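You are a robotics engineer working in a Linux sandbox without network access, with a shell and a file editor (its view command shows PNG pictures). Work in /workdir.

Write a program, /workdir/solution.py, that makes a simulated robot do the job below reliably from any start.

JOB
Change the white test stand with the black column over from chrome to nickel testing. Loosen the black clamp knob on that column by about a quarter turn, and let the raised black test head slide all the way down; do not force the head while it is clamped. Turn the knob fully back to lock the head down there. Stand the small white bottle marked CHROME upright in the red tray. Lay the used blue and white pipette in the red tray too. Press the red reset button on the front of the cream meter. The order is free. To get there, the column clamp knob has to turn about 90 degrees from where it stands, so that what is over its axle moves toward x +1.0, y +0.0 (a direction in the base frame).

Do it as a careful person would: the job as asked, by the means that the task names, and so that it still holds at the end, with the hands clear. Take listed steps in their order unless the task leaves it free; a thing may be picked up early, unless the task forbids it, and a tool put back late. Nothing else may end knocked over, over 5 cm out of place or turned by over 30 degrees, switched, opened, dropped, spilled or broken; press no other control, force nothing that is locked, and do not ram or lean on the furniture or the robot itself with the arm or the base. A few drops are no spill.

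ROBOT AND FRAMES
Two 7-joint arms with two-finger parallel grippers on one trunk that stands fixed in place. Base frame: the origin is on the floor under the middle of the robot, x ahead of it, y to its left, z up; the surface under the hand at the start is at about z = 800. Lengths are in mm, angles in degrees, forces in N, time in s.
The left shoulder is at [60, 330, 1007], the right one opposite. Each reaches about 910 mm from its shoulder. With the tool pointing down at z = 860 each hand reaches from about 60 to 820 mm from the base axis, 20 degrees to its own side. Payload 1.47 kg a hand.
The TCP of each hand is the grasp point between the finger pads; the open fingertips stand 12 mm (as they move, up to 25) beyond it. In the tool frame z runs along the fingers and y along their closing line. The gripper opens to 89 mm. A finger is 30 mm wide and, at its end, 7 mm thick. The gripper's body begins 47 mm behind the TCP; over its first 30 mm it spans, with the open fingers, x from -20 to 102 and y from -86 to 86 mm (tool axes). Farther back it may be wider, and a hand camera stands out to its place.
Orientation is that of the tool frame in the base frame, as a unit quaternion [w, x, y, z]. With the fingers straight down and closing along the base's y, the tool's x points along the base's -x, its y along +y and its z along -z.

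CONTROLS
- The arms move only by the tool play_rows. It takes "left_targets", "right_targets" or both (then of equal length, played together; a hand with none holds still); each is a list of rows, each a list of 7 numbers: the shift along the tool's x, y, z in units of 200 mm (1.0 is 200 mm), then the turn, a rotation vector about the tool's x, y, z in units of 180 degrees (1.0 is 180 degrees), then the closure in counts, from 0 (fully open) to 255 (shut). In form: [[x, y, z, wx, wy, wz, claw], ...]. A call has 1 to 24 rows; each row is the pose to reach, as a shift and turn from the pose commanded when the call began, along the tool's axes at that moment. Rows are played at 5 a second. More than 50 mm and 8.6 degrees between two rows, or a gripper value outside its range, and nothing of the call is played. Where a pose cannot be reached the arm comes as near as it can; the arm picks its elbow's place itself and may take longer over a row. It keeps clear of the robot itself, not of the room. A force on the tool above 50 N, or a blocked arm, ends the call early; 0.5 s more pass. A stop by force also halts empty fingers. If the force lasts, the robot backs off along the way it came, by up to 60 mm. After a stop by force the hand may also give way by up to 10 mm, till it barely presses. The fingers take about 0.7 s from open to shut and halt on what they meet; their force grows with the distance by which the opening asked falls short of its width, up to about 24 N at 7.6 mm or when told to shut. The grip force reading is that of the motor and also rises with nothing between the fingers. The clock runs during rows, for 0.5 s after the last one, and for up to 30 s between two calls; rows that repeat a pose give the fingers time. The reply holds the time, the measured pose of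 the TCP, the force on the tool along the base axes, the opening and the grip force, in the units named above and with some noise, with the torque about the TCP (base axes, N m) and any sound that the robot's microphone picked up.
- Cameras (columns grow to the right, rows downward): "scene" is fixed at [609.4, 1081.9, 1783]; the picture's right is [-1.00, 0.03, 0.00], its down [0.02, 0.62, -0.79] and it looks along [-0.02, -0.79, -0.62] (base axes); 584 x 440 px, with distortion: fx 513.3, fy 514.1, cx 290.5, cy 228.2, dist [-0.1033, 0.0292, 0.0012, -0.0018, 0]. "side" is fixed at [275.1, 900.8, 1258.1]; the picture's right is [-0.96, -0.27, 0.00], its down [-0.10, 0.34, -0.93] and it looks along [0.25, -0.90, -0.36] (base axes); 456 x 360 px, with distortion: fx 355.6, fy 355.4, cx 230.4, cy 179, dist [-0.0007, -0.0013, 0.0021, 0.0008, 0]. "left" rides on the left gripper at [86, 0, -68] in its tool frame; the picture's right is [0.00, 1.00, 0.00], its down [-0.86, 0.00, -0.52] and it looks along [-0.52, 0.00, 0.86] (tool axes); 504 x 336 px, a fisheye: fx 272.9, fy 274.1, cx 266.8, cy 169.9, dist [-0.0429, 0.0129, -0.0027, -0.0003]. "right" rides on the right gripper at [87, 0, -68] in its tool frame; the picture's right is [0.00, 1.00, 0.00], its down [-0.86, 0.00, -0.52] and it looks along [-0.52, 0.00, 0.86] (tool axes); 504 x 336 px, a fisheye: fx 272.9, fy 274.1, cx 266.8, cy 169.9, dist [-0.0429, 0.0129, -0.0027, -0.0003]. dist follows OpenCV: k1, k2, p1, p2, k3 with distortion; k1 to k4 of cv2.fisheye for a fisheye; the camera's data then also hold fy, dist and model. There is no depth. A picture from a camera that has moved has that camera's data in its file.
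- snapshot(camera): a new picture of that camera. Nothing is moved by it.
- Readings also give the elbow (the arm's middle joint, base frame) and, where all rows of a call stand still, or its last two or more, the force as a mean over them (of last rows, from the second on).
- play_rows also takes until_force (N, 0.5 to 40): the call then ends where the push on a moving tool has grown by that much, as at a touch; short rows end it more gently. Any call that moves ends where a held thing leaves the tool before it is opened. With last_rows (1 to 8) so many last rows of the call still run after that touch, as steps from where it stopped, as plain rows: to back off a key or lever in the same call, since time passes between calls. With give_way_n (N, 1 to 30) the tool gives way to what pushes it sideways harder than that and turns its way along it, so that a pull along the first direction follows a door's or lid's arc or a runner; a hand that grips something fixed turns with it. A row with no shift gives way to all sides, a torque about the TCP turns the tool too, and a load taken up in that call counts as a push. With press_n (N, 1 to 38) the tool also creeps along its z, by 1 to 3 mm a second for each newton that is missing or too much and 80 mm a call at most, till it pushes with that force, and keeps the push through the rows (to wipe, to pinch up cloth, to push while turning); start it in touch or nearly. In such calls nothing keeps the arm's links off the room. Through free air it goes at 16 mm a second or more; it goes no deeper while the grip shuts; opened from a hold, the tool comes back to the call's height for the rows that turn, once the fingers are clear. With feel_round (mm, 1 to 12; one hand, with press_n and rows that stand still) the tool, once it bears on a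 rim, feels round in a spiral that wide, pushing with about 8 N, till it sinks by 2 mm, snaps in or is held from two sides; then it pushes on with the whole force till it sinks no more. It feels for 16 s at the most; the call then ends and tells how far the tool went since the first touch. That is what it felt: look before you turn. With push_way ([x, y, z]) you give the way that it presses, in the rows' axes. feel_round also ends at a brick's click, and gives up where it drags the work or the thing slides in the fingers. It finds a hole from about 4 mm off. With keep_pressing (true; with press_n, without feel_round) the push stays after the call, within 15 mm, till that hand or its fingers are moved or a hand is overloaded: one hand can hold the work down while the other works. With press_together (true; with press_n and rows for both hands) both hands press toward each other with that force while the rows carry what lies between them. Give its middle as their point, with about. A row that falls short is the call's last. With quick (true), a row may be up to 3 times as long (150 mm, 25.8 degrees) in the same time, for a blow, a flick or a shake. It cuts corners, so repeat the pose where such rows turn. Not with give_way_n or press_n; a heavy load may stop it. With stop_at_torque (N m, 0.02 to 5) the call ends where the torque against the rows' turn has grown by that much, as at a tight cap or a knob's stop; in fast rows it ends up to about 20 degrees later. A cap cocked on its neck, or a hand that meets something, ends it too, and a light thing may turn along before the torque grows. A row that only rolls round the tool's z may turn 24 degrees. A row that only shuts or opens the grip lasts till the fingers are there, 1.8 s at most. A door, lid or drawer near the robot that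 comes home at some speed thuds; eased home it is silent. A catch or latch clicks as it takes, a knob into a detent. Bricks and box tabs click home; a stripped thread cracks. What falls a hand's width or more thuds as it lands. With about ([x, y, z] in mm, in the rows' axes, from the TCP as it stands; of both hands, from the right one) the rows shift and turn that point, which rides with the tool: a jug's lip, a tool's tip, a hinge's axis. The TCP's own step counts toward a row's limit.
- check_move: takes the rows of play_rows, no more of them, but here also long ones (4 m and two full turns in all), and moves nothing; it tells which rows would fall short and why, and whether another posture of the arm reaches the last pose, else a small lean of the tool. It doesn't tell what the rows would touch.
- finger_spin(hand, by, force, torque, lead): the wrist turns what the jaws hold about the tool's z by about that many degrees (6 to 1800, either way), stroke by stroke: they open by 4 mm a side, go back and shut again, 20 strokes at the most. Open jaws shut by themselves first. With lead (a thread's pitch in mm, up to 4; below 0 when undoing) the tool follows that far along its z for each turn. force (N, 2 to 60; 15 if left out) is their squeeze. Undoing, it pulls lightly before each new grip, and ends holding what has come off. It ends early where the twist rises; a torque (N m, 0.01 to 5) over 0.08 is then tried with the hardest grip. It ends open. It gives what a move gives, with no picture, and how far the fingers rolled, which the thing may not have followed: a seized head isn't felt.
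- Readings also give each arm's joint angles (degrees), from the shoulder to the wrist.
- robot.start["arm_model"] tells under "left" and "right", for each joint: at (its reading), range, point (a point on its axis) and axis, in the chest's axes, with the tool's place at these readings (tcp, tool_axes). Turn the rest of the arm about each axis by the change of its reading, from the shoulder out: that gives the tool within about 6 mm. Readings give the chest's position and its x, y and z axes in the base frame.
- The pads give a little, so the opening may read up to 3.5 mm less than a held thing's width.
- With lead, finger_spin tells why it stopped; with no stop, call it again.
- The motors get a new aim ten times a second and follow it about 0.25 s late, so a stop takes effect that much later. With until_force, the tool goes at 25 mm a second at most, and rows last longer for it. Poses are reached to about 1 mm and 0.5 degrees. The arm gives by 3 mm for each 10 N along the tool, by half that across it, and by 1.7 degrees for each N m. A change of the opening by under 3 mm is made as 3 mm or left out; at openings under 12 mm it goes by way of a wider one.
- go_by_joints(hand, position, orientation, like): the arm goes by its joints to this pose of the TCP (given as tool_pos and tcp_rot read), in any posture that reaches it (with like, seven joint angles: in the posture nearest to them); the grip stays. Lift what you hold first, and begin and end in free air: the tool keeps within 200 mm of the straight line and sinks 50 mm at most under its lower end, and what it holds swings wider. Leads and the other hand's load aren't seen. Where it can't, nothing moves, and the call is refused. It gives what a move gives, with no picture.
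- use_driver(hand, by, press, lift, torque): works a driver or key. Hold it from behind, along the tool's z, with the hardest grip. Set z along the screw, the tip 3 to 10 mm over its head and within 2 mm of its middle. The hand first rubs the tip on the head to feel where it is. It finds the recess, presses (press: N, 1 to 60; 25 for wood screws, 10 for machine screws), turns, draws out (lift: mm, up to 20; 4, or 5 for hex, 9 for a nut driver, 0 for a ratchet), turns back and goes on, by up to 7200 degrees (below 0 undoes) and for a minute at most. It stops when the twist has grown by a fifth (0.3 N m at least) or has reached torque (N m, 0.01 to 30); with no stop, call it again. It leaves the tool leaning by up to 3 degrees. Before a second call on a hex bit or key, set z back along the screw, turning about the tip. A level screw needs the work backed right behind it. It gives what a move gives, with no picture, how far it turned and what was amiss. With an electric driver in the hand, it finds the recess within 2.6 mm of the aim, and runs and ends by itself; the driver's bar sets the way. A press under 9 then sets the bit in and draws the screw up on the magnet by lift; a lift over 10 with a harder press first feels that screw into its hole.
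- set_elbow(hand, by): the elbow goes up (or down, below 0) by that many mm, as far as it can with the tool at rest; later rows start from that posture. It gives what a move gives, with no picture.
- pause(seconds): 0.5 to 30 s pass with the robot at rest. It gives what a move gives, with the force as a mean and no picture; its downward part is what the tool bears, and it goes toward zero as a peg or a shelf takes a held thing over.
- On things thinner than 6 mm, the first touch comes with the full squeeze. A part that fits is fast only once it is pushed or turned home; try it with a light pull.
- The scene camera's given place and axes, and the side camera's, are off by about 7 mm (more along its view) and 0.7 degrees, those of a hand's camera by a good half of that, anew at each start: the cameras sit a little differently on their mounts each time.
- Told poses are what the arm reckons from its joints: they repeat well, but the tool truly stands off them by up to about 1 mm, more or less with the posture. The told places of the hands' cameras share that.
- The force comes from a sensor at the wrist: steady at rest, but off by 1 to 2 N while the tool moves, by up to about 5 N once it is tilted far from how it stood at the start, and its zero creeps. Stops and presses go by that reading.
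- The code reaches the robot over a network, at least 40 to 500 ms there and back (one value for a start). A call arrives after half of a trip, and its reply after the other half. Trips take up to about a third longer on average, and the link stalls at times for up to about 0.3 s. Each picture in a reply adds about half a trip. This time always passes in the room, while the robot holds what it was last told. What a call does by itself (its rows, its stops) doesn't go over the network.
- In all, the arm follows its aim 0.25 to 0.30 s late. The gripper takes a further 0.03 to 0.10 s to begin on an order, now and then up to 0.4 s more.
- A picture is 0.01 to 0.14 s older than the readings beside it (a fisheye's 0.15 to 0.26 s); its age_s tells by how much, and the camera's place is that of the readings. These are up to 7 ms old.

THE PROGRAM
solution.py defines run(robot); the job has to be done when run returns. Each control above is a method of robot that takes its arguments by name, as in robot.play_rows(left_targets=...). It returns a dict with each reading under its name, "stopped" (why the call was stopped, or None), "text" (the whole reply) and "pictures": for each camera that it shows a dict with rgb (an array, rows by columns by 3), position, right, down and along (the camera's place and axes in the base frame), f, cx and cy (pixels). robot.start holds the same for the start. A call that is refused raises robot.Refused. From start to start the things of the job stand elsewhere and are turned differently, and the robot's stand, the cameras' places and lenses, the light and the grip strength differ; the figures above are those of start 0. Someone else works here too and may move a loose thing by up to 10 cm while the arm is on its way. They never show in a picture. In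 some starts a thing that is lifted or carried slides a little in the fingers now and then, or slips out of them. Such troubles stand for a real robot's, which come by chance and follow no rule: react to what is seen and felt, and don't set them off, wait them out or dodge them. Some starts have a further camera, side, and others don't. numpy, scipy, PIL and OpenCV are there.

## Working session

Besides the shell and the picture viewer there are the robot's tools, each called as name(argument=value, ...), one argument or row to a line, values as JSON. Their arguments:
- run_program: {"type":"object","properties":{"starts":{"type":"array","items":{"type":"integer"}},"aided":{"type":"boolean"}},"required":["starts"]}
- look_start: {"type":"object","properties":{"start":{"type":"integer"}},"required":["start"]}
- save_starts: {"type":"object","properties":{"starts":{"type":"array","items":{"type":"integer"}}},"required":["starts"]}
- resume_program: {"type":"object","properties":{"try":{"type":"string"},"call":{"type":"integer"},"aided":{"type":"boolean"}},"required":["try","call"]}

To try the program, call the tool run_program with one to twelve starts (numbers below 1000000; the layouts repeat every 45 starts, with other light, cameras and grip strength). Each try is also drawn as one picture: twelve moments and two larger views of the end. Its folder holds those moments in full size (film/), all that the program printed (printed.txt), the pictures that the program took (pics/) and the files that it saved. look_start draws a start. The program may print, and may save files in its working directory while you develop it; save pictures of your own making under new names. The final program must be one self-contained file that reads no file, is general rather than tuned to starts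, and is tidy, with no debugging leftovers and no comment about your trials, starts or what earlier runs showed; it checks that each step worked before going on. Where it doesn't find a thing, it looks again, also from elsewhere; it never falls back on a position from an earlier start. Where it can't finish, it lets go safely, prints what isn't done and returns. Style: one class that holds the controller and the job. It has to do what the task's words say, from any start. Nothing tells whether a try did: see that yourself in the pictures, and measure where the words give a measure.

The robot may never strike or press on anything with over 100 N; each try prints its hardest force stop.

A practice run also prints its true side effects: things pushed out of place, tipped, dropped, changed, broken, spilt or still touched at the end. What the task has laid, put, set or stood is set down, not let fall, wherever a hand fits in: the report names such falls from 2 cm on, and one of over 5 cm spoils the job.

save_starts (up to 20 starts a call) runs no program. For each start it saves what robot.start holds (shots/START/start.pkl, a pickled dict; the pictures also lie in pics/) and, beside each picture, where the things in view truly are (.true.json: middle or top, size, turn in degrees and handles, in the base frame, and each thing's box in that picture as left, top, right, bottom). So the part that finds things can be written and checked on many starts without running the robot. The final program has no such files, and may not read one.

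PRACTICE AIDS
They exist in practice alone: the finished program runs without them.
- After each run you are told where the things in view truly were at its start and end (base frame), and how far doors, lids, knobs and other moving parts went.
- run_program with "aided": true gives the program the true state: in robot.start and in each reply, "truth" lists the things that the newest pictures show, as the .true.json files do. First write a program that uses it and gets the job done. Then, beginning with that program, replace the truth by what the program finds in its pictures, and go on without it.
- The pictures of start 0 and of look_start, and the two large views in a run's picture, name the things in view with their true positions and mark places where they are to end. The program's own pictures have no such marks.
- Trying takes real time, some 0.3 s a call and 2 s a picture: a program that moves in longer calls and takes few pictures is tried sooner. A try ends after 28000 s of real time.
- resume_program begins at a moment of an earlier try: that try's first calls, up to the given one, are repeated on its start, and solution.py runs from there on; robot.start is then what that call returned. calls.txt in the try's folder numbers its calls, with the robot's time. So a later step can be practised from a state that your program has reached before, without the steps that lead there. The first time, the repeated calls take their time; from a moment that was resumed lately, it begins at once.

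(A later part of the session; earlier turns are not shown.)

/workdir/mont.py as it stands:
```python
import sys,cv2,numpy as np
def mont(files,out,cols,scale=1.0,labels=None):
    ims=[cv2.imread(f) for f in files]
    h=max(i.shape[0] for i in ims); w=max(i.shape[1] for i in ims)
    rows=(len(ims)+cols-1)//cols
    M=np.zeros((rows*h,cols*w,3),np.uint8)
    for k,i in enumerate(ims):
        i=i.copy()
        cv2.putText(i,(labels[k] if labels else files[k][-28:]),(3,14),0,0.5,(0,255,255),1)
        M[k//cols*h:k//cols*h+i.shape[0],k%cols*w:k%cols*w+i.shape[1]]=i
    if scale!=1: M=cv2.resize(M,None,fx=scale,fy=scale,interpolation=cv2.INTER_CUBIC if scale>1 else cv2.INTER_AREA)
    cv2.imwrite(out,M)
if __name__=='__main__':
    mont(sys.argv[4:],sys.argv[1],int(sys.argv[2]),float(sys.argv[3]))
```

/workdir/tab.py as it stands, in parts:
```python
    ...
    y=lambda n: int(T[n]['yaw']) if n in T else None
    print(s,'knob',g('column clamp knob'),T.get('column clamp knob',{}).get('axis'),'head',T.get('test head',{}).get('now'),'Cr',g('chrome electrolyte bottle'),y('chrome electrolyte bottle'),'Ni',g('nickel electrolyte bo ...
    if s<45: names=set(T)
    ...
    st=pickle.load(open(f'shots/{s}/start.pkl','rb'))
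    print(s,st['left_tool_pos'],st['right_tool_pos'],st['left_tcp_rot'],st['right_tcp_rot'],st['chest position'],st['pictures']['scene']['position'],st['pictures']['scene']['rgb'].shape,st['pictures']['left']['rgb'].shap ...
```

View /workdir/v/a.png

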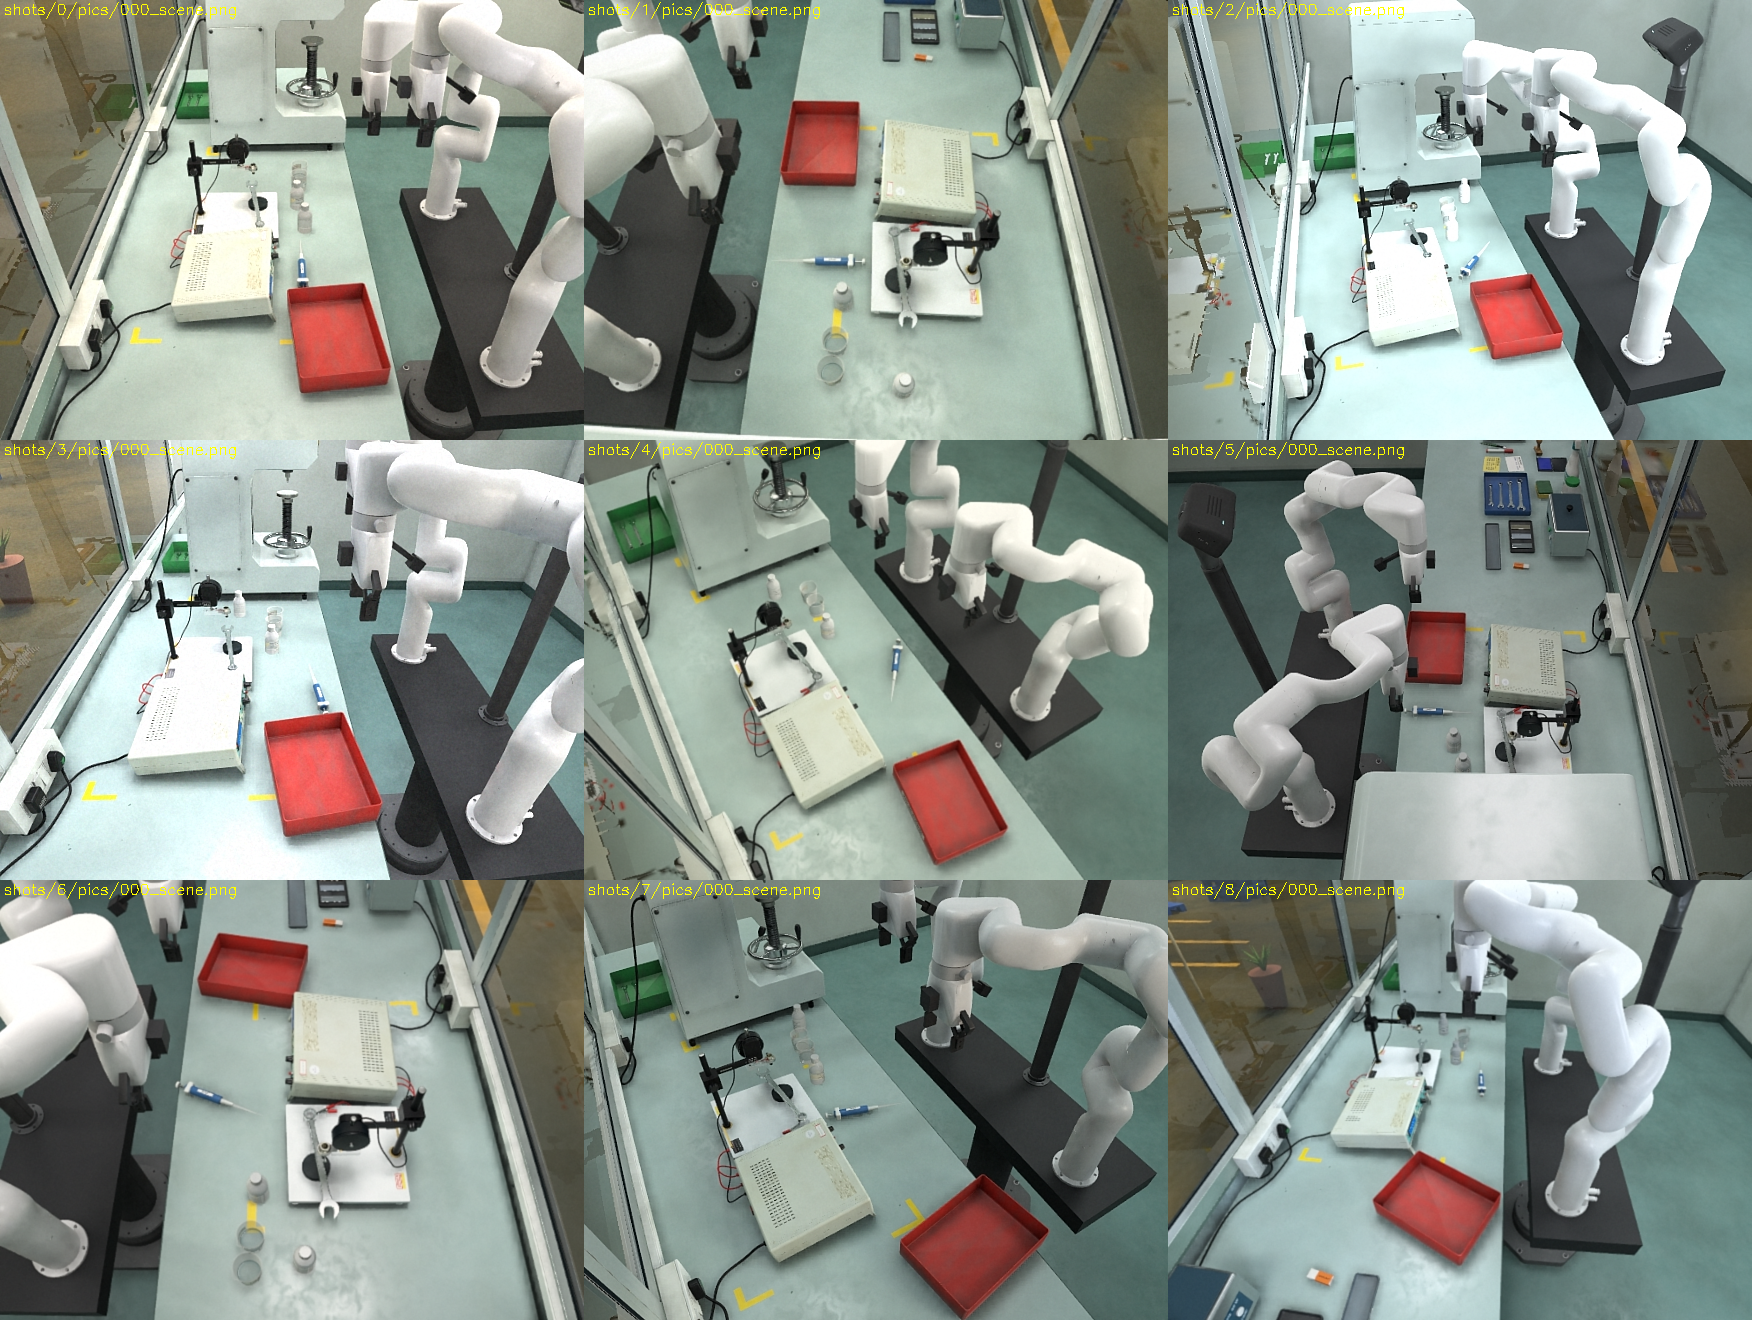

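View /workdir/v/b.png

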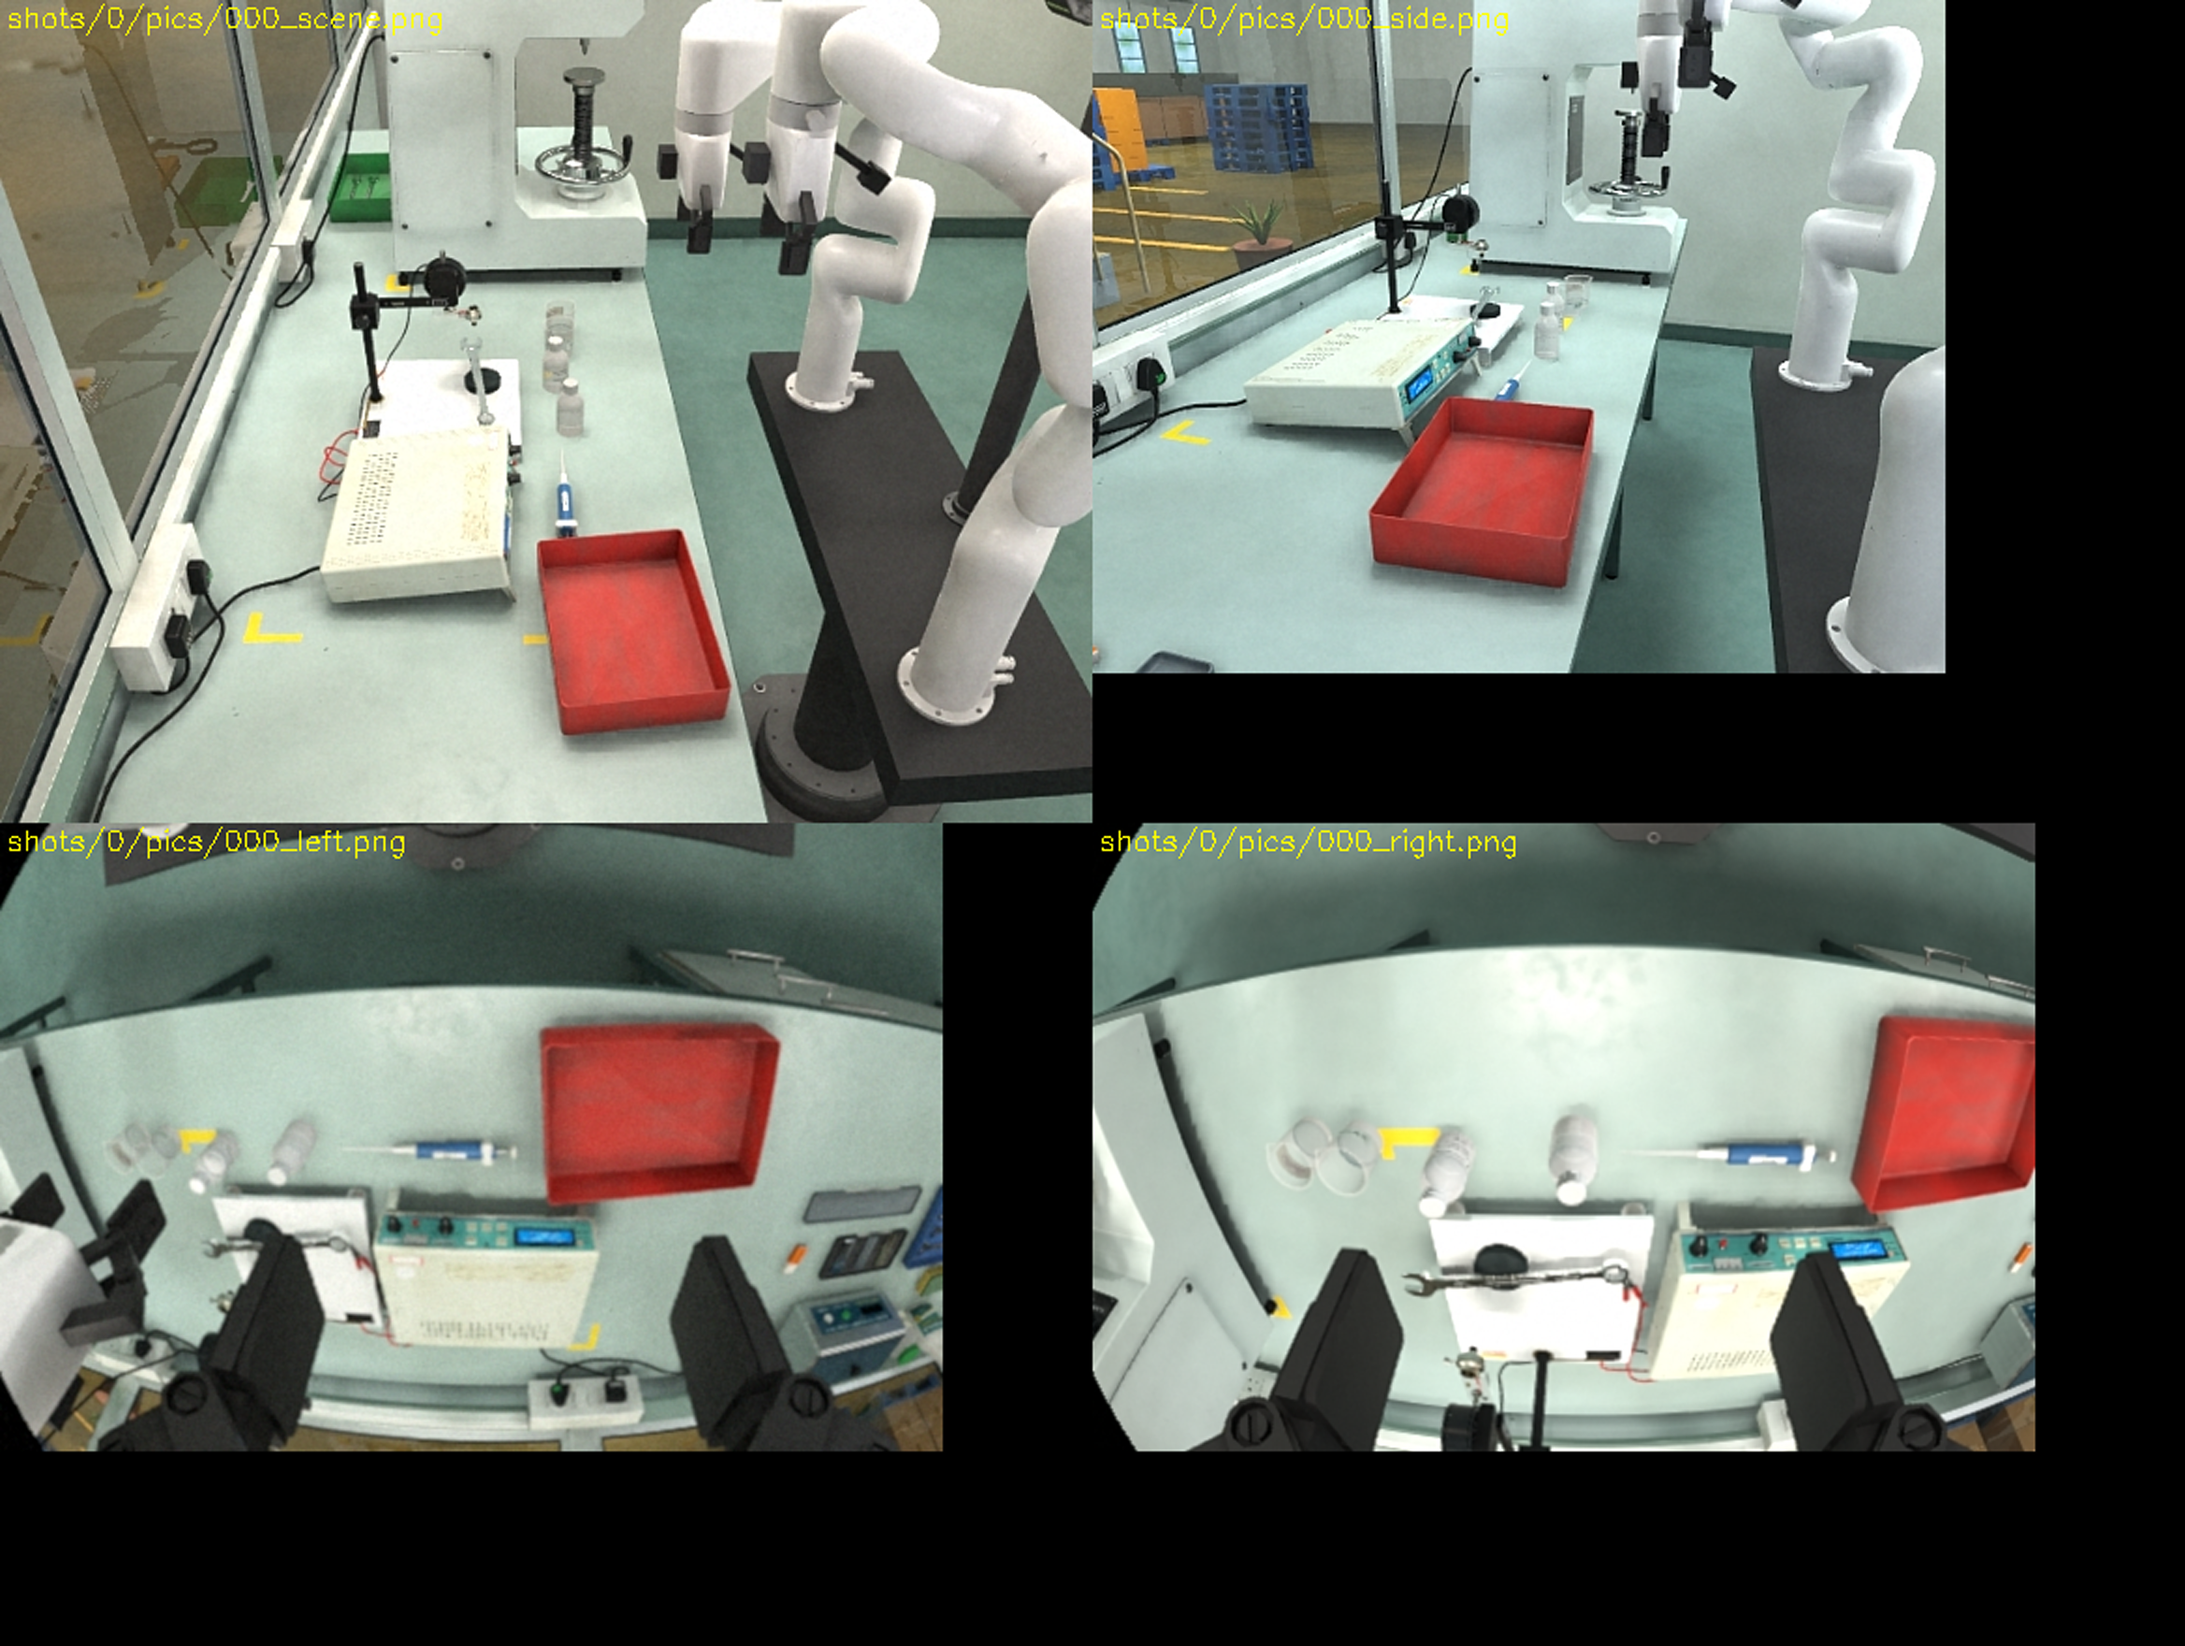

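```bash
cd /workdir; cat > lib.py <<'E'
import numpy as np, cv2, pickle, json
from scipy.spatial.transform import Rotation as Rot
np.set_printoptions(precision=1, suppress=True, linewidth=160)
def unit(v):
    v=np.asarray(v,float); return v/np.linalg.norm(v,axis=-1,keepdims=True)
def quat2R(q): return Rot.from_quat([q[1],q[2],q[3],q[0]]).as_matrix()
def R2quat(R):
    q=Rot.from_matrix(R).as_quat(); return [float(q[3]),float(q[0]),float(q[1]),float(q[2])]
def rot(axis,deg): return Rot.from_rotvec(unit(axis)*np.radians(deg)).as_matrix()
def frame(z,x):
    z=unit(z); x=np.asarray(x,float); x=unit(x-z*(x@z)); return np.column_stack([x,np.cross(z,x),z])
DOWN=np.array([[-1.,0,0],[0,1,0],[0,0,-1]])
CAM_P=np.array([86.,0,-68]); CAM_R=np.column_stack([[0,1,0],unit([-0.856,0,-0.517]),unit([-0.517,0,0.856])])
def look_pose(cam,target,down):
    a=unit(np.asarray(target,float)-cam); d=np.asarray(down,float); d=unit(d-a*(a@d)); C=np.column_stack([np.cross(d,a),d,a])
    R=C@CAM_R.T
    return np.asarray(cam,float)-R@CAM_P,R
class Cam:
    def __init__(s,p):
        s.rgb=p.get('rgb'); s.pos=np.array(p['position'],float)
        M=np.column_stack([p['right'],p['down'],p['along']]).astype(float); u,_,v=np.linalg.svd(M); s.R=u@v
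        s.K=np.array([[p['f'],0,p['cx']],[0,p.get('fy',p['f']),p['cy']],[0,0,1.]]); s.d=np.array(p.get('dist',[0]*5),float); s.fish=p.get('model')=='fisheye'
    def project(s,P):
        P=np.asarray(P,float); Q=(P-s.pos)@s.R; x,y,z=Q[...,0],Q[...,1],Q[...,2]; d=s.d
        if s.fish:
            r=np.hypot(x,y)+1e-9; t=np.arctan2(r,z); t2=t*t; k=t*(1+t2*(d[0]+t2*(d[1]+t2*(d[2]+t2*d[3]))))/r; a,b=x*k,y*k
        else:
            x,y=x/z,y/z; r2=x*x+y*y; k=1+r2*(d[0]+r2*(d[1]+r2*d[4])); a=x*k+2*d[2]*x*y+d[3]*(r2+2*x*x); b=y*k+d[2]*(r2+2*y*y)+2*d[3]*x*y
        return np.stack([s.K[0,0]*a+s.K[0,2],s.K[1,1]*b+s.K[1,2]],-1)
    def rays(s,uv):
        uv=np.asarray(uv,float); sh=uv.shape[:-1]; uv=uv.reshape(-1,2)
        if s.fish:
            a=(uv[:,0]-s.K[0,2])/s.K[0,0]; b=(uv[:,1]-s.K[1,2])/s.K[1,1]; td=np.hypot(a,b)+1e-9; t=td.copy(); d=s.d
            for _ in range(12):
                t2=t*t; t=td/(1+t2*(d[0]+t2*(d[1]+t2*(d[2]+t2*d[3]))))
            v=np.stack([a/td*np.sin(t),b/td*np.sin(t),np.cos(t)],-1)
        else:
            n=cv2.undistortPoints(uv.reshape(-1,1,2),s.K,s.d).reshape(-1,2); v=unit(np.c_[n,np.ones(len(n))])
        return (v@s.R.T).reshape(sh+(3,))
    def on_z(s,uv,z):
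        r=s.rays(uv); return s.pos+r*((z-s.pos[2])/r[...,2])[...,None]
def load(f):
    p=json.load(open(f.replace('.png','.json'))); p['rgb']=cv2.imread(f)[:,:,::-1].copy(); return Cam(p)
def tri(cams,uvs):
    A=np.zeros((3,3)); b=np.zeros(3)
    for c,uv in zip(cams,uvs):
        r=c.rays(np.array(uv,float)); M=np.eye(3)-np.outer(r,r); A+=M; b+=M@c.pos
    P=np.linalg.solve(A,b); return P,[float(np.linalg.norm(c.project(P)-uv)) for c,uv in zip(cams,uvs)]
class Arm:
    def __init__(s,start,hand):
        m=start['arm_model'][hand]; s.at=np.array(m['at']); s.range=np.array(m['range']); o=np.array([0,0,1007.])
        s.pt=np.array(m['point'])+o; s.ax=unit(m['axis']); s.tcp=np.array(m['tcp'])+o; s.R0=np.array(m['tool_axes']).T
    def fk(s,q):
        R=np.eye(3); t=np.zeros(3); pts=[]; axs=[]
        for i in range(7):
            p=R@s.pt[i]+t; a=R@s.ax[i]; pts.append(p); axs.append(a)
            Q=Rot.from_rotvec(a*np.radians(q[i]-s.at[i])).as_matrix(); R=Q@R; t=Q@(t-p)+p
        return R@s.tcp+t,R@s.R0,np.array(pts),np.array(axs)
    def ik(s,p,R,q0,n=80,pull=None):
        q=np.array(q0,float)
        for it in range(n):
            P,Rc,pts,axs=s.fk(q); e=np.r_[p-P,200*Rot.from_matrix(R@Rc.T).as_rotvec()]
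            if np.linalg.norm(e)<0.2: break
            J=np.r_[np.cross(axs,P-pts).T,200*axs.T]
            dq=np.degrees(J.T@np.linalg.solve(J@J.T+100*np.eye(6),e)); dq*=min(1,15/np.abs(dq).max())
            q=np.clip(q+dq,s.range[:,0]+3,s.range[:,1]-3)
        return q,float(np.linalg.norm(e))
class Ctl:
    def __init__(s,robot):
        s.r=robot; s.last=robot.start; s.claw={'left':0,'right':0}
    def pose(s,h): return np.array(s.last[h+'_tool_pos'],float),quat2R(s.last[h+'_tcp_rot'])
    def rows(s,h,poses,claw=None):
        p0,R0=s.pose(h); c=s.claw[h] if claw is None else claw
        return [[*map(float,R0.T@(p-p0)/200),*map(float,Rot.from_matrix(R0.T@R).as_rotvec()/np.pi),c] for p,R in poses]
    def play(s,h,poses,**k):
        s.last=s.r.play_rows(**{h+'_targets':s.rows(h,poses)},**k)
        if s.last['stopped']: print('  stopped:',s.last['stopped'])
        return s.last
    def line(s,h,p,R=None,step=40,astep=7.5):
        p0,R0=s.pose(h); R=R0 if R is None else R; p=np.asarray(p,float); w=Rot.from_matrix(R0.T@R).as_rotvec()
        n=int(max(1,np.ceil(np.linalg.norm(p-p0)/step),np.ceil(np.degrees(np.linalg.norm(w))/astep)))
        return [(p0+(p-p0)*i/n,R0@Rot.from_rotvec(w*i/n).as_matrix()) for i in range(1,n+1)]
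    def move(s,h,p,R=None,step=40,astep=7.5,**k):
        L=s.line(h,p,R,step,astep)
        for i in range(0,len(L),20):
            s.play(h,L[i:i+20],**k)
            if s.last['stopped']: break
        P,Rc=s.pose(h); e=np.linalg.norm(P-L[-1][0]); a=np.degrees(Rot.from_matrix(Rc.T@L[-1][1]).magnitude())
        if e>3 or a>2: print('  move short',h,round(e,1),round(a,1),P)
        return s.last
    def grip(s,h,c):
        s.claw[h]=c; s.last=s.r.play_rows(**{h+'_targets':[[0,0,0,0,0,0,c]]}); return s.last
    def joints(s,h,p,R,like=None):
        k={} if like is None else {'like':[float(v) for v in like]}
        s.last=s.r.go_by_joints(hand=h,position=[float(v) for v in p],orientation=R2quat(R),**k); return s.last
    def snap(s,h):
        r=s.r.snapshot(camera=h); return Cam(r['pictures'][h])
    def show(s,h,tag=''):
        l=s.last; print(tag,'t',l['time_s'],'p',l[h+'_tool_pos'],'F',l[h+'_force'],'M',l[h+'_moment'],'w',l[h+'_gripper_width'],l[h+'_gripper_force'],'q',l[h+'_joint angles'])
E
cat > e1.py <<'E'
def run(robot):
    c=Ctl(robot); h='right'
    K=np.array([851.,-174,1007])
    c.move('left',[330,330,1200],DOWN); print(c.last['text']); print({k:type(v) for k,v in c.last.items()}, list(c.last['pictures']))
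    views=[([560,-170,1200],K,[1,0,0]),
           ([640,-170,1130],K,[1,0,1]),
           ([660,-90,1130],K,[1,0,1]),
           ([700,-60,1080],K,[1,0,1]),
           ([640,-60,1030],K,[0,0,1]),
           ([600,-160,1010],K,[0,0,1]),
           ([600,-160,1150],K,[1,0,1]),
           ([620,-330,1130],K,[1,0,1]),
           ]
    for cam,t,d in views:
        p,R=look_pose(np.array(cam,float),t,d); print(cam,p,R[:,2])
        c.move(h,p,R); c.show(h); c.snap(h)
    r=robot.snapshot(camera='scene'); print(r['text']); print(list(r))
E
cat lib.py e1.py > solution.py
python3 - <<'E'
exec(open('/workdir/lib.py').read())
st=pickle.load(open('/workdir/shots/0/start.pkl','rb'))
A=Arm(st,'right');K=np.array([851.,-174,1007]); q=A.at
views=[([560,-170,1200],K,[1,0,0]),
           ([640,-170,1130],K,[1,0,1]),
           ([660,-90,1130],K,[1,0,1]),
           ([700,-60,1080],K,[1,0,1]),
           ([640,-60,1030],K,[0,0,1]),
           ([600,-160,1010],K,[0,0,1]),
           ([600,-160,1150],K,[1,0,1]),
           ([620,-330,1130],K,[1,0,1]),
           ]
for cam,t,d in views:
    p,R=look_pose(np.array(cam,float),t,d); q,e=A.ik(p,R,q); print(p,R[:,2]*10,q,e)
E
```

```text
[ 666.8 -170.5 1175.3] [ 4.3 -0.2 -9. ] [  51.5   16.6  -42.8   75.2    5.3   67.7 -168.8] 0.0937457038671469
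[ 748.1 -171.5 1111.5] [ 4.8 -0.2 -8.8] [  39.5   30.2  -36.3   68.5   12.9   58.2 -172. ] 0.19755335719238443
[ 762.6 -122.9 1109.6] [ 3.8 -3.3 -8.6] [  30.7   57.6  -33.6   18.3    3.3   89.5 -152.8] 16.669894297168906
[ 796.6 -111.6 1075.2] [ 3.7 -5.6 -7.4] [  35.    65.3  -44.9   18.3    1.3   87.4 -144.7] 45.79313775014231
[ 733.1 -110.3 1058.5] [ 7.1 -3.8 -6. ] [  10.    92.6  -44.2    0.     3.7  143.9 -119.9] 509.4589101409783
[ 703.  -165.7 1047.2] [ 8.5 -0.5 -5.3] [   0.8  100.6  -30.     0.    19.3  156.8 -132.3] 622.3381154616321
[ 708.2 -164.5 1132.6] [ 4.9 -0.5 -8.7] [   3.5   83.1  -23.6    0.    25.4  136.1 -148.5] 403.34170407001756
[ 718.4 -282.5 1120.7] [ 3.7  5.1 -7.8] [ -11.2  100.1    1.3    0.    51.5  135.3 -161.7] 462.2641118724846
```

```bash
cd /workdir; cat > e1.py <<'E'
K=np.array([851.,-174,1007]); DN=[0,0,-1]
views=[([560,-170,1250],K,DN),
       ([660,-170,1170],K,DN),
       ([690,-90,1140],K,DN),
       ([720,-50,1100],K,DN),
       ([660,-50,1040],K,DN),
       ([600,-140,1050],K,DN),
       ([600,-140,1200],K,DN),
       ([660,-330,1170],K,DN),
       ([560,-400,1100],[780,-230,950],DN),
       ([450,-170,1150],[750,-220,900],DN),
       ([450,0,1000],[630,0,860],DN),
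       ([490,0,960],[630,0,860],DN),
       ([470,60,960],[630,20,860],DN),
       ]
def run(robot):
    c=Ctl(robot); h='right'
    c.move('left',[300,400,1200],DOWN); print(c.last['text']); print({k:type(v) for k,v in c.last.items()}, list(c.last['pictures']))
    c.joints(h,[450,-170,1250],frame([1,0,-1],[0,0,1]),like=[60,-20,-20,100,0,60,40]); c.show(h)
    for cam,t,d in views:
        p,R=look_pose(np.array(cam,float),t,d); print(cam,p,R[:,2])
        c.move(h,p,R); c.show(h); c.snap(h)
    r=robot.snapshot(camera='scene'); print(r['text']); print(list(r))
E
cat lib.py e1.py > solution.py
python3 - <<'E'
exec(open('/workdir/solution.py').read())
st=pickle.load(open('/workdir/shots/0/start.pkl','rb'))
A=Arm(st,'right'); q=[60,-20,-20,100,0,60,40]
q,e=A.ik(np.array([450,-170,1250]),frame([1,0,-1],[0,0,1]),q);print(q,e)
for cam,t,d in views:
    p,R=look_pose(np.array(cam,float),t,d); q,e=A.ik(p,R,q); print(p,R[:,2]*10,q,e)
E
```

```text
[ 46.4 -36.   -8.2 119.8 -35.3  61.8  45.5] 0.003901185220106356
[ 614.2 -170.7 1154.7] [ 9.9 -0.1 -1.5] [  22.   -12.5   -3.4  125.7 -125.1   23.9  129.8] 0.0026035657113500418
[ 713.1 -171.1 1074.1] [ 9.9 -0.2 -1.6] [  22.4   10.1   -6.7  110.8 -140.    26.4  147.1] 0.027956713226431774
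[ 743.3 -117.8 1048.3] [ 8.8 -4.6 -0.9] [  34.1   28.9   -3.4   94.5 -102.7   60.4  125.8] 0.0010427387895848134
[ 773.5 -100.6 1018.8] [ 7.2 -6.9  0.7] [ 38.2  53.   -4.2  66.5 -95.9  80.8 120.6] 0.17704617980345005
[ 740.6 -102.3  987.2] [ 7.7 -5.   3.9] [  45.1   52.6  -12.6   85.5 -112.7   87.8  143.5] 0.1243051586218927
[ 693.9 -152.7  994.9] [ 9.2 -1.2  3.7] [  46.6   31.7  -20.8  120.8 -141.9   81.9  170.7] 0.03511592076979371
[ 657.8 -147.8 1107.2] [ 9.9 -1.3 -1.1] [  47.     0.6  -22.6  121.  -123.3   39.1  134.4] 0.002977537863887109
[ 709.9 -289.2 1081.3] [ 7.7  6.3 -0.4] [ -66.2   75.1   89.5   89.3 -172.   -16.4   97. ] 4.087699522035596
[ 617.  -355.9 1017.4] [7.9 6.1 0.5] [ -88.2   92.1   89.2  110.1 -172.   -16.1   80.2] 0.1747694593060607
[ 504.1 -179.  1055.1] [ 9.8 -1.6 -1.4] [ -63.9   79.   112.6  160.1 -145.7  106.5   95.5] 0.00180722644437447
[507.4   0.  906.6] [ 9.9  0.  -1.2] [ -22.1   70.3   78.4  141.2 -158.9  111.2  117.2] 0.13725711581607736
[551.2   0.  869. ] [10.   0.  -0.8] [ -19.3   71.1   69.5  133.6 -165.7  106.2  120.4] 0.10494782238541013
[535.8  43.5 873.9] [ 9.7 -2.4 -0. ] [   0.6   78.8   69.5  117.9 -160.6  126.4  119.5] 0.039904170634380356
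```

```bash
cd /workdir; cat > e1.py <<'E'
K=np.array([851.,-174,1007]); DN=[0,0,-1]; UP=[1,0,1]
views=[([560,-170,1250],K,DN),
       ([670,-170,1200],K,DN),
       ([690,-70,1150],K,DN),
       ([720,-40,1100],K,DN),
       ([660,-40,1060],K,DN),
       ([570,-110,1070],K,DN),
       ([570,-140,1200],K,DN),
       ([660,-330,1220],K,DN),
       ([560,-380,1150],[780,-230,950],DN),
       ]
views2=[([400,-200,1200],[750,-220,900],UP),
        ([400,-200,1000],[750,-220,950],UP),
       ([380,-220,960],[540,-220,850],UP),
       ([400,-280,950],[550,-280,850],UP),
       ([400,-160,950],[533,-160,850],UP),
       ([430,0,1000],[630,0,860],UP),
       ([480,0,940],[630,0,860],UP),
       ([480,60,940],[630,20,860],UP),
       ([480,-50,950],[630,0,860],UP),
       ]
def run(robot):
    c=Ctl(robot); h='right'
    c.move('left',[300,400,1200],DOWN); print(c.last['text']); print({k:type(v) for k,v in c.last.items()}, list(c.last['pictures']))
    for cam,t,d in views2:
        p,R=look_pose(np.array(cam,float),t,d); print(cam,p,R[:,2])
        c.move(h,p,R); c.show(h); c.snap(h)
    c.move(h,[450,-170,1200],DOWN)
    c.joints(h,[450,-170,1250],frame([1,0,-1],[0,0,1]),like=[60,-20,-20,100,0,60,40]); c.show(h)
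    for cam,t,d in views:
        p,R=look_pose(np.array(cam,float),t,d); print(cam,p,R[:,2])
        c.move(h,p,R); c.show(h); c.snap(h)
    r=robot.snapshot(camera='scene'); print(r['text']); print(list(r))
E
cat lib.py e1.py > solution.py
python3 - <<'E'
exec(open('/workdir/solution.py').read())
st=pickle.load(open('/workdir/shots/0/start.pkl','rb'))
A=Arm(st,'right'); q=A.at
for cam,t,d in views2:
    p,R=look_pose(np.array(cam,float),t,d); q,e=A.ik(p,R,q); print(p,R[:,2]*10,q,e)
E
```

```text
[ 502.9 -204.3 1162.4] [ 3.1 -0.4 -9.5] [  58.5  -18.4  -31.   105.6  -20.3   75.5 -148.4] 0.00470991319516148
[ 507.  -204.2 1023.5] [ 7.7 -0.7 -6.3] [ 35.3 -26.1 -16.5 147.9 -74.4  25.2 -99.8] 0.0036470921090915385
[ 486.4 -220.   933.5] [ 4.1  0.  -9.1] [  49.9  -19.3  -34.4  146.9  -35.6   29.7 -137. ] 0.012254723393402372
[ 506.8 -280.   925. ] [ 4.3  0.  -9. ] [  48.   -18.3  -42.8  147.2  -35.3   24.7 -146.5] 0.14675842563980449
[ 505.2 -160.   919. ] [ 3.7  0.  -9.3] [  56.8   -7.6  -34.1  139.2  -26.1   29.  -136.8] 0.011609451850138798
[536.2   0.  972.6] [ 4.   0.  -9.1] [  64.2    9.4  -26.7  112.6  -15.9   41.  -131.1] 0.03123362976227074
[588.7   0.  925.6] [ 5.1  0.  -8.6] [  62.1   19.5  -29.   112.   -19.1   26.8 -128.2] 0.10378562971043083
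[586.8  39.1 926.5] [ 4.9 -2.3 -8.4] [  68.1   30.9  -30.6   94.   -20.2   47.9 -117.8] 0.017569795307740325
[585.  -24.3 931.7] [ 4.3  2.7 -8.6] [  42.1   12.5  -11.8  120.6   10.1   16.8 -166.4] 0.019923723156276555
```

run_program(
  starts=[0],
)

```text
start 0: the program ran to its end; ended at 53 s after 40 calls; force stops 0; side effects: none; picture: runs/004_start0/film.png
truly, at the start (base frame, mm): column clamp knob middle [851.0, -174.0, 1007.0], turned to 0.0 degrees (shut 0.0, open 180.0); test head middle [770.0, -237.0, 1019.0], slid to 90.0 (shut 0.0, open 100.0); chrome electrolyte bottle middle [533.0, -157.0, 847.0], turned 48.0 degrees; reject tray top [485.0, 281.0, 804.0], turned 95.0 degrees; pipette middle [550.0, -11.0, 810.0], turned 89.0 degrees; bottle cap middle [533.0, -157.0, 888.0], turned 48.0 degrees; bottle cap middle [552.0, -280.0, 888.0], turned -123.0 degrees; nickel electrolyte bottle middle [552.0, -280.0, 847.0], turned -123.0 degrees; balance knob middle [624.0, -33.0, 865.0], turned to 0.0 degrees (shut -120.0, open 120.0); test cell middle [713.0, -254.0, 971.0], slid to -2.0 (shut -2.0, open 4.0); end point knob middle [625.0, 31.0, 863.0], turned to 0.0 degrees (shut -60.0, open 60.0); right tilt foot middle [627.0, -43.0, 819.0], turned to -0.0 degrees (shut 0.0, open 95.0)
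truly, at the end (base frame, mm): column clamp knob middle [851.0, -174.0, 1007.0], turned to 0.0 degrees (shut 0.0, open 180.0); test head middle [770.0, -237.0, 1019.0], slid to 90.0 (shut 0.0, open 100.0); chrome electrolyte bottle middle [533.0, -157.0, 847.0], turned 48.0 degrees; reject tray top [485.0, 281.0, 804.0], turned 95.0 degrees; pipette middle [550.0, -11.0, 810.0], turned 89.0 degrees; test cell middle [713.0, -254.0, 971.0], slid to -2.0 (shut -2.0, open 4.0); bottle cap middle [552.0, -280.0, 888.0], turned -123.0 degrees; nickel electrolyte bottle middle [552.0, -280.0, 847.0], turned -123.0 degrees; spanner middle [682.0, -229.0, 856.0], turned -82.0 degrees; water beaker middle [540.0, -384.0, 831.0], turned -138.0 degrees; rubber pad middle [675.0, -238.0, 845.0], turned -90.0 degrees; waste beaker middle [535.0, -446.0, 831.0], turned -140.0 degrees; bottle cap middle [533.0, -157.0, 888.0], turned 48.0 degrees; test stand middle [741.0, -197.0, 944.0], turned -90.0 degrees; clip lever middle [709.0, -103.0, 842.0], turned to -0.0 degrees (shut 0.0, open 26.0); crocodile clip middle [699.0, -96.0, 842.0], turned -158.0 degrees
truly, parts that move: column clamp knob turns from 0 (shut) to 180 (open) degrees: 0 at the start, 0 to 0 on the way, 0 at the end; test head slides from 0 (shut) to 100 (open) mm: 90 at the start, 90 to 90 on the way, 90 at the end; balance knob turns from -120 (shut) to 120 (open) degrees: 0 at the start, 0 to 0 on the way, 0 at the end; test cell slides from -2 (shut) to 4 (open) mm: -2 at the start, -2 to -2 on the way, -2 at the end; end point knob turns from -60 (shut) to 60 (open) degrees: 0 at the start, 0 to 0 on the way, 0 at the end; right tilt foot turns from 0 (shut) to 95 (open) degrees: -0 at the start, -0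 to -0 on the way, -0 at the end; clip lever turns from 0 (shut) to 26 (open) degrees: -0 at the start, -0 to -0 on the way, -0 at the end; reset button slides from 0 (shut) to 2 (open) mm: -0 at the start, -0 to -0 on the way, -0 at the end
[63.5, 9.6, -26.0, 112.4, -15.5, 41.1, -131.5]
[480, 0, 940] [588.7   0.  925.6] [ 0.5  0.  -0.9]
 t 16.7 p [588.4, -0.9, 925.8] F [0.7, 0.4, 0.5] M [-0.04, 0.15, -0.05] w 88.9 0.0 q [64.7, 20.0, -31.7, 112.0, -17.0, 27.0, -129.6]
[480, 60, 940] [586.8  39.1 926.5] [ 0.5 -0.2 -0.8]
 t 18.6 p [586.7, 39.1, 927.0] F [0.3, 0.3, 0.2] M [-0.01, 0.07, -0.04] w 88.9 0.0 q [69.9, 31.3, -32.9, 94.2, -18.6, 47.4, -118.7]
[480, -50, 950] [585.  -24.3 931.7] [ 0.4  0.3 -0.9]
 t 21.0 p [585.5, -24.4, 931.8] F [1.5, -0.1, 0.8] M [-0.03, 0.23, 0.05] w 88.9 0.0 q [43.3, 12.5, -13.0, 120.8, 9.6, 16.2, -165.9]
 t 28.9 p [449.9, -170.4, 1250.4] F [0.7, 0.1, 0.9] M [0.0, 0.18, -0.02] w 88.9 0.2 q [30.8, -35.5, 1.0, 120.4, -25.3, 57.6, 38.2]
[560, -170, 1250] [ 614.2 -170.7 1154.7] [ 1.  -0.  -0.2]
 t 30.9 p [615.0, -170.0, 1156.0] F [0.9, 0.0, 1.2] M [0.0, 0.2, 0.0] w 88.9 0.1 q [-9.5, -13.4, 25.3, 124.1, -127.8, 18.7, 137.2]
[670, -170, 1200] [ 712.2 -170.9 1098.8] [ 1.  -0.  -0.3]
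 t 33.6 p [711.0, -172.0, 1097.9] F [1.0, 0.0, 1.1] M [0.01, 0.21, -0.02] w 88.9 0.0 q [-9.6, 9.1, 25.0, 108.0, -122.4, 19.9, 124.7]
[690, -70, 1150] [ 739.8 -102.2 1057.8] [ 0.8 -0.5 -0.1]
 t 36.6 p [741.2, -102.3, 1056.8] F [0.2, 0.2, -0.3] M [-0.02, 0.0, -0.06] w 88.9 0.0 q [14.6, 35.3, 27.7, 88.0, -107.5, 78.1, 118.3]
[720, -40, 1100] [ 772.3  -93.5 1019.9] [ 0.7 -0.7  0.1]
 t 38.6 p [771.9, -93.6, 1020.6] F [-0.1, -0.2, -0.6] M [-0.05, -0.04, 0.0] w 88.9 0.1 q [26.4, 58.3, 20.7, 61.3, -113.0, 94.6, 116.2]
[660, -40, 1060] [735.  -92.6 999.8] [ 0.8 -0.5  0.3]
 t 41.3 p [735.1, -92.2, 1000.1] F [0.2, -0.1, 0.1] M [0.01, 0.03, -0.04] w 88.9 0.0 q [26.1, 50.2, 16.4, 86.0, -124.8, 98.3, 133.4]
[570, -110, 1070] [ 659.8 -130.4 1010.5] [ 0.9 -0.2  0.3]
 t 43.1 p [659.7, -130.3, 1010.7] F [0.6, -0.4, 0.8] M [0.0, 0.1, -0.01] w 88.9 0.0 q [20.2, 25.1, 14.2, 125.0, -140.0, 89.9, 155.0]
[570, -140, 1200] [ 632.7 -147.6 1110.4] [ 1.  -0.1 -0.1]
 t 45.1 p [632.4, -146.8, 1110.5] F [1.0, 0.0, 1.4] M [0.03, 0.23, -0.03] w 88.9 0.0 q [12.8, -3.6, 13.6, 126.8, -126.8, 43.4, 138.5]
[660, -330, 1220] [ 700.7 -296.8 1123.8] [ 0.8  0.6 -0.2]
 t 49.8 p [701.4, -296.0, 1124.0] F [2.0, 0.0, 1.3] M [-0.13, 0.19, 0.18] w 88.9 0.0 q [115.7, -53.4, -104.2, 85.0, -147.9, -25.9, 92.1]
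[560, -380, 1150] [ 608.7 -346.8 1057.6] [ 0.8  0.6 -0.1]
 t 51.9 p [608.5, -347.2, 1058.1] F [1.8, 0.4, 1.1] M [-0.11, 0.17, 0.11] w 88.9 0.1 q [87.8, -72.3, -90.8, 116.2, -152.8, -11.7, 76.9]
taken
['stopped', 'text', 'taken', 'pictures']
```

```bash
cd /workdir; ls runs/004_start0 runs/004_start0/pics; head -c 2500 runs/004_start0/printed.txt; head -8 runs/004_start0/calls.txt
```

```text
runs/004_start0:
calls.txt
film
film.png
pics
printed.txt
solution.py

runs/004_start0/pics:
000_left.json
000_left.png
000_right.json
000_right.png
000_scene.json
000_scene.png
000_side.json
000_side.png
003_right.json
003_right.png
006_right.json
006_right.png
008_right.json
008_right.png
010_right.json
010_right.png
013_right.json
013_right.png
015_right.json
015_right.png
017_right.json
017_right.png
020_right.json
020_right.png
022_right.json
022_right.png
028_right.json
028_right.png
030_right.json
030_right.png
033_right.json
033_right.png
035_right.json
035_right.png
037_right.json
037_right.png
040_right.json
040_right.png
042_right.json
042_right.png
045_right.json
045_right.png
047_right.json
047_right.png
048_scene.json
048_scene.png
time_s: 3.1
left_tool_pos: [299.6, 400.1, 1200.1]
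left_tcp_rot: [0.0, 0.0, 1.0, 0.0]
left_force: [0.2, -0.1, 0.0]
left_moment: [0.01, 0.02, 0.0]
left_gripper_width: 88.9
left_gripper_force: 0.1
left_joint angles: [47.5, -47.9, -27.7, 107.8, -22.3, 114.9, -161.7]
left_elbow: [-48.1, 484.2, 1238.0]
right_tool_pos: [364.9, -141.5, 1169.0]
right_tcp_rot: [0.0, 0.0, 1.0, 0.0]
right_force: [0.0, 0.3, 0.4]
right_moment: [-0.04, 0.0, -0.01]
right_gripper_width: 88.9
right_gripper_force: 0.0
right_joint angles: [62.6, -21.9, -22.6, 103.2, -8.3, 97.1, -139.5]
right_elbow: [47.8, -396.9, 1297.0]
left joints allow a turn about the tool's z of: [70.0, -360.0]
chest position: [-0.0, -0.0, 1007.0]
chest axes: [[1.0, 0.0, 0.0], [0.0, 1.0, 0.0], [0.0, 0.0, 1.0]]
{'stopped': <class 'NoneType'>, 'text': <class 'str'>, 'time_s': <class 'float'>, 'left_tool_pos': <class 'list'>, 'left_tcp_rot': <class 'list'>, 'left_force': <class 'list'>, 'left_moment': <class 'list'>, 'left_gripper_width': <class 'float'>, 'left_gripper_force': <class 'float'>, 'left_joint angles': <class 'list'>, 'left_elbow': <class 'list'>, 'right_tool_pos': <class 'list'>, 'right_tcp_rot': <class 'list'>, 'right_force': <class 'list'>, 'right_moment': <class 'list'>, 'right_gripper_width': <class 'float'>, 'right_gripper_force': <class 'float'>, 'right_joint angles': <class 'list'>, 'right_elbow': <class 'list'>, "left joints allow a turn about the tool's z of": <class 'list'>, 'chest position': <class 'list'>, 'chest axes': <class 'list'>, 'pictures': <class 'dict'>} []
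[400, -200, 1200] [ 502.9 -204.3 1162.4] [ 0.3 -0.  -0.9]
 t 4.7 p [502.4, -204.4, 1161.5] F [0.7, 0.7, 0.6] M [-0.08, 0.12, -0.03] w 88.9 0.1 q [57.0, -18.1, -29.9, 105.7, -19.6, 75.5, -149.1]
[400, -200, 1000] [ 507.  -204.2 1023.5] [ 0.8 -0.1 -0.6]
 t 7.0 p [508.3, -203.5, 1024.6] F [0.5, 0.5, 0.6] M [-0.04, 0.13, -0.07] w 88.9 0.0 q [36.9, -26.1, -17.9, 147.6, -75.5, 25.8, -99.0]
[380, -220, 960] [ 486.4 -220.   933.5] [ 0.4  0.  -0.9]
 t 9.0 p [486.6, -220.0, 933.6] F [0.5, 0.2, 0.8] M [-0.02, 0.13, -0.02] w 88.9 0.0 q [51.5, -19.6, -36.0, 146.7, -36.7, 30.1, -135.9]
[400, -280, 950] [ 506.8 -280.   925. ] [ 0.4  0.  -0.9]
 t 10.7 p [507.0, -280.3, 924.9] F [0.4, 0.6, 0.8] M [-0.06, 0.1, -0.04] w 88.9 0.1 q [49.6, -18.7, -44.5, 147.1, -36.2, 25.0, -146.4]
[400, -160, 950] [ 505.2 -160.   919. ] [ 0.4  0.  -0.9]
 t 12.7 p [504.9, -160.4, 919.0] F [0.7, 0.4, 0.4] M [-0.04, 0.12, -0.03] w 88.9 0.0 q [58.1, -7.8, -35.5, 139.4, -27.0, 281 3.1 s play_rows
2 4.7 s play_rows
3 5.0 s snapshot
4 7.0 s play_rows
5 7.2 s snapshot
6 9.0 s play_rows
7 9.3 s snapshot
8 10.7 s play_rows
```

```bash
cd /workdir; P=runs/004_start0/pics; python3 mont.py v/a.png 3 1.3 $P/0{03,06,08,10,13,15,17,20,22}_right.png; python3 mont.py v/b.png 3 1.3 $P/0{28,30,33,35,37,40,42,45,47}_right.png
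```

```text
(no output)
```

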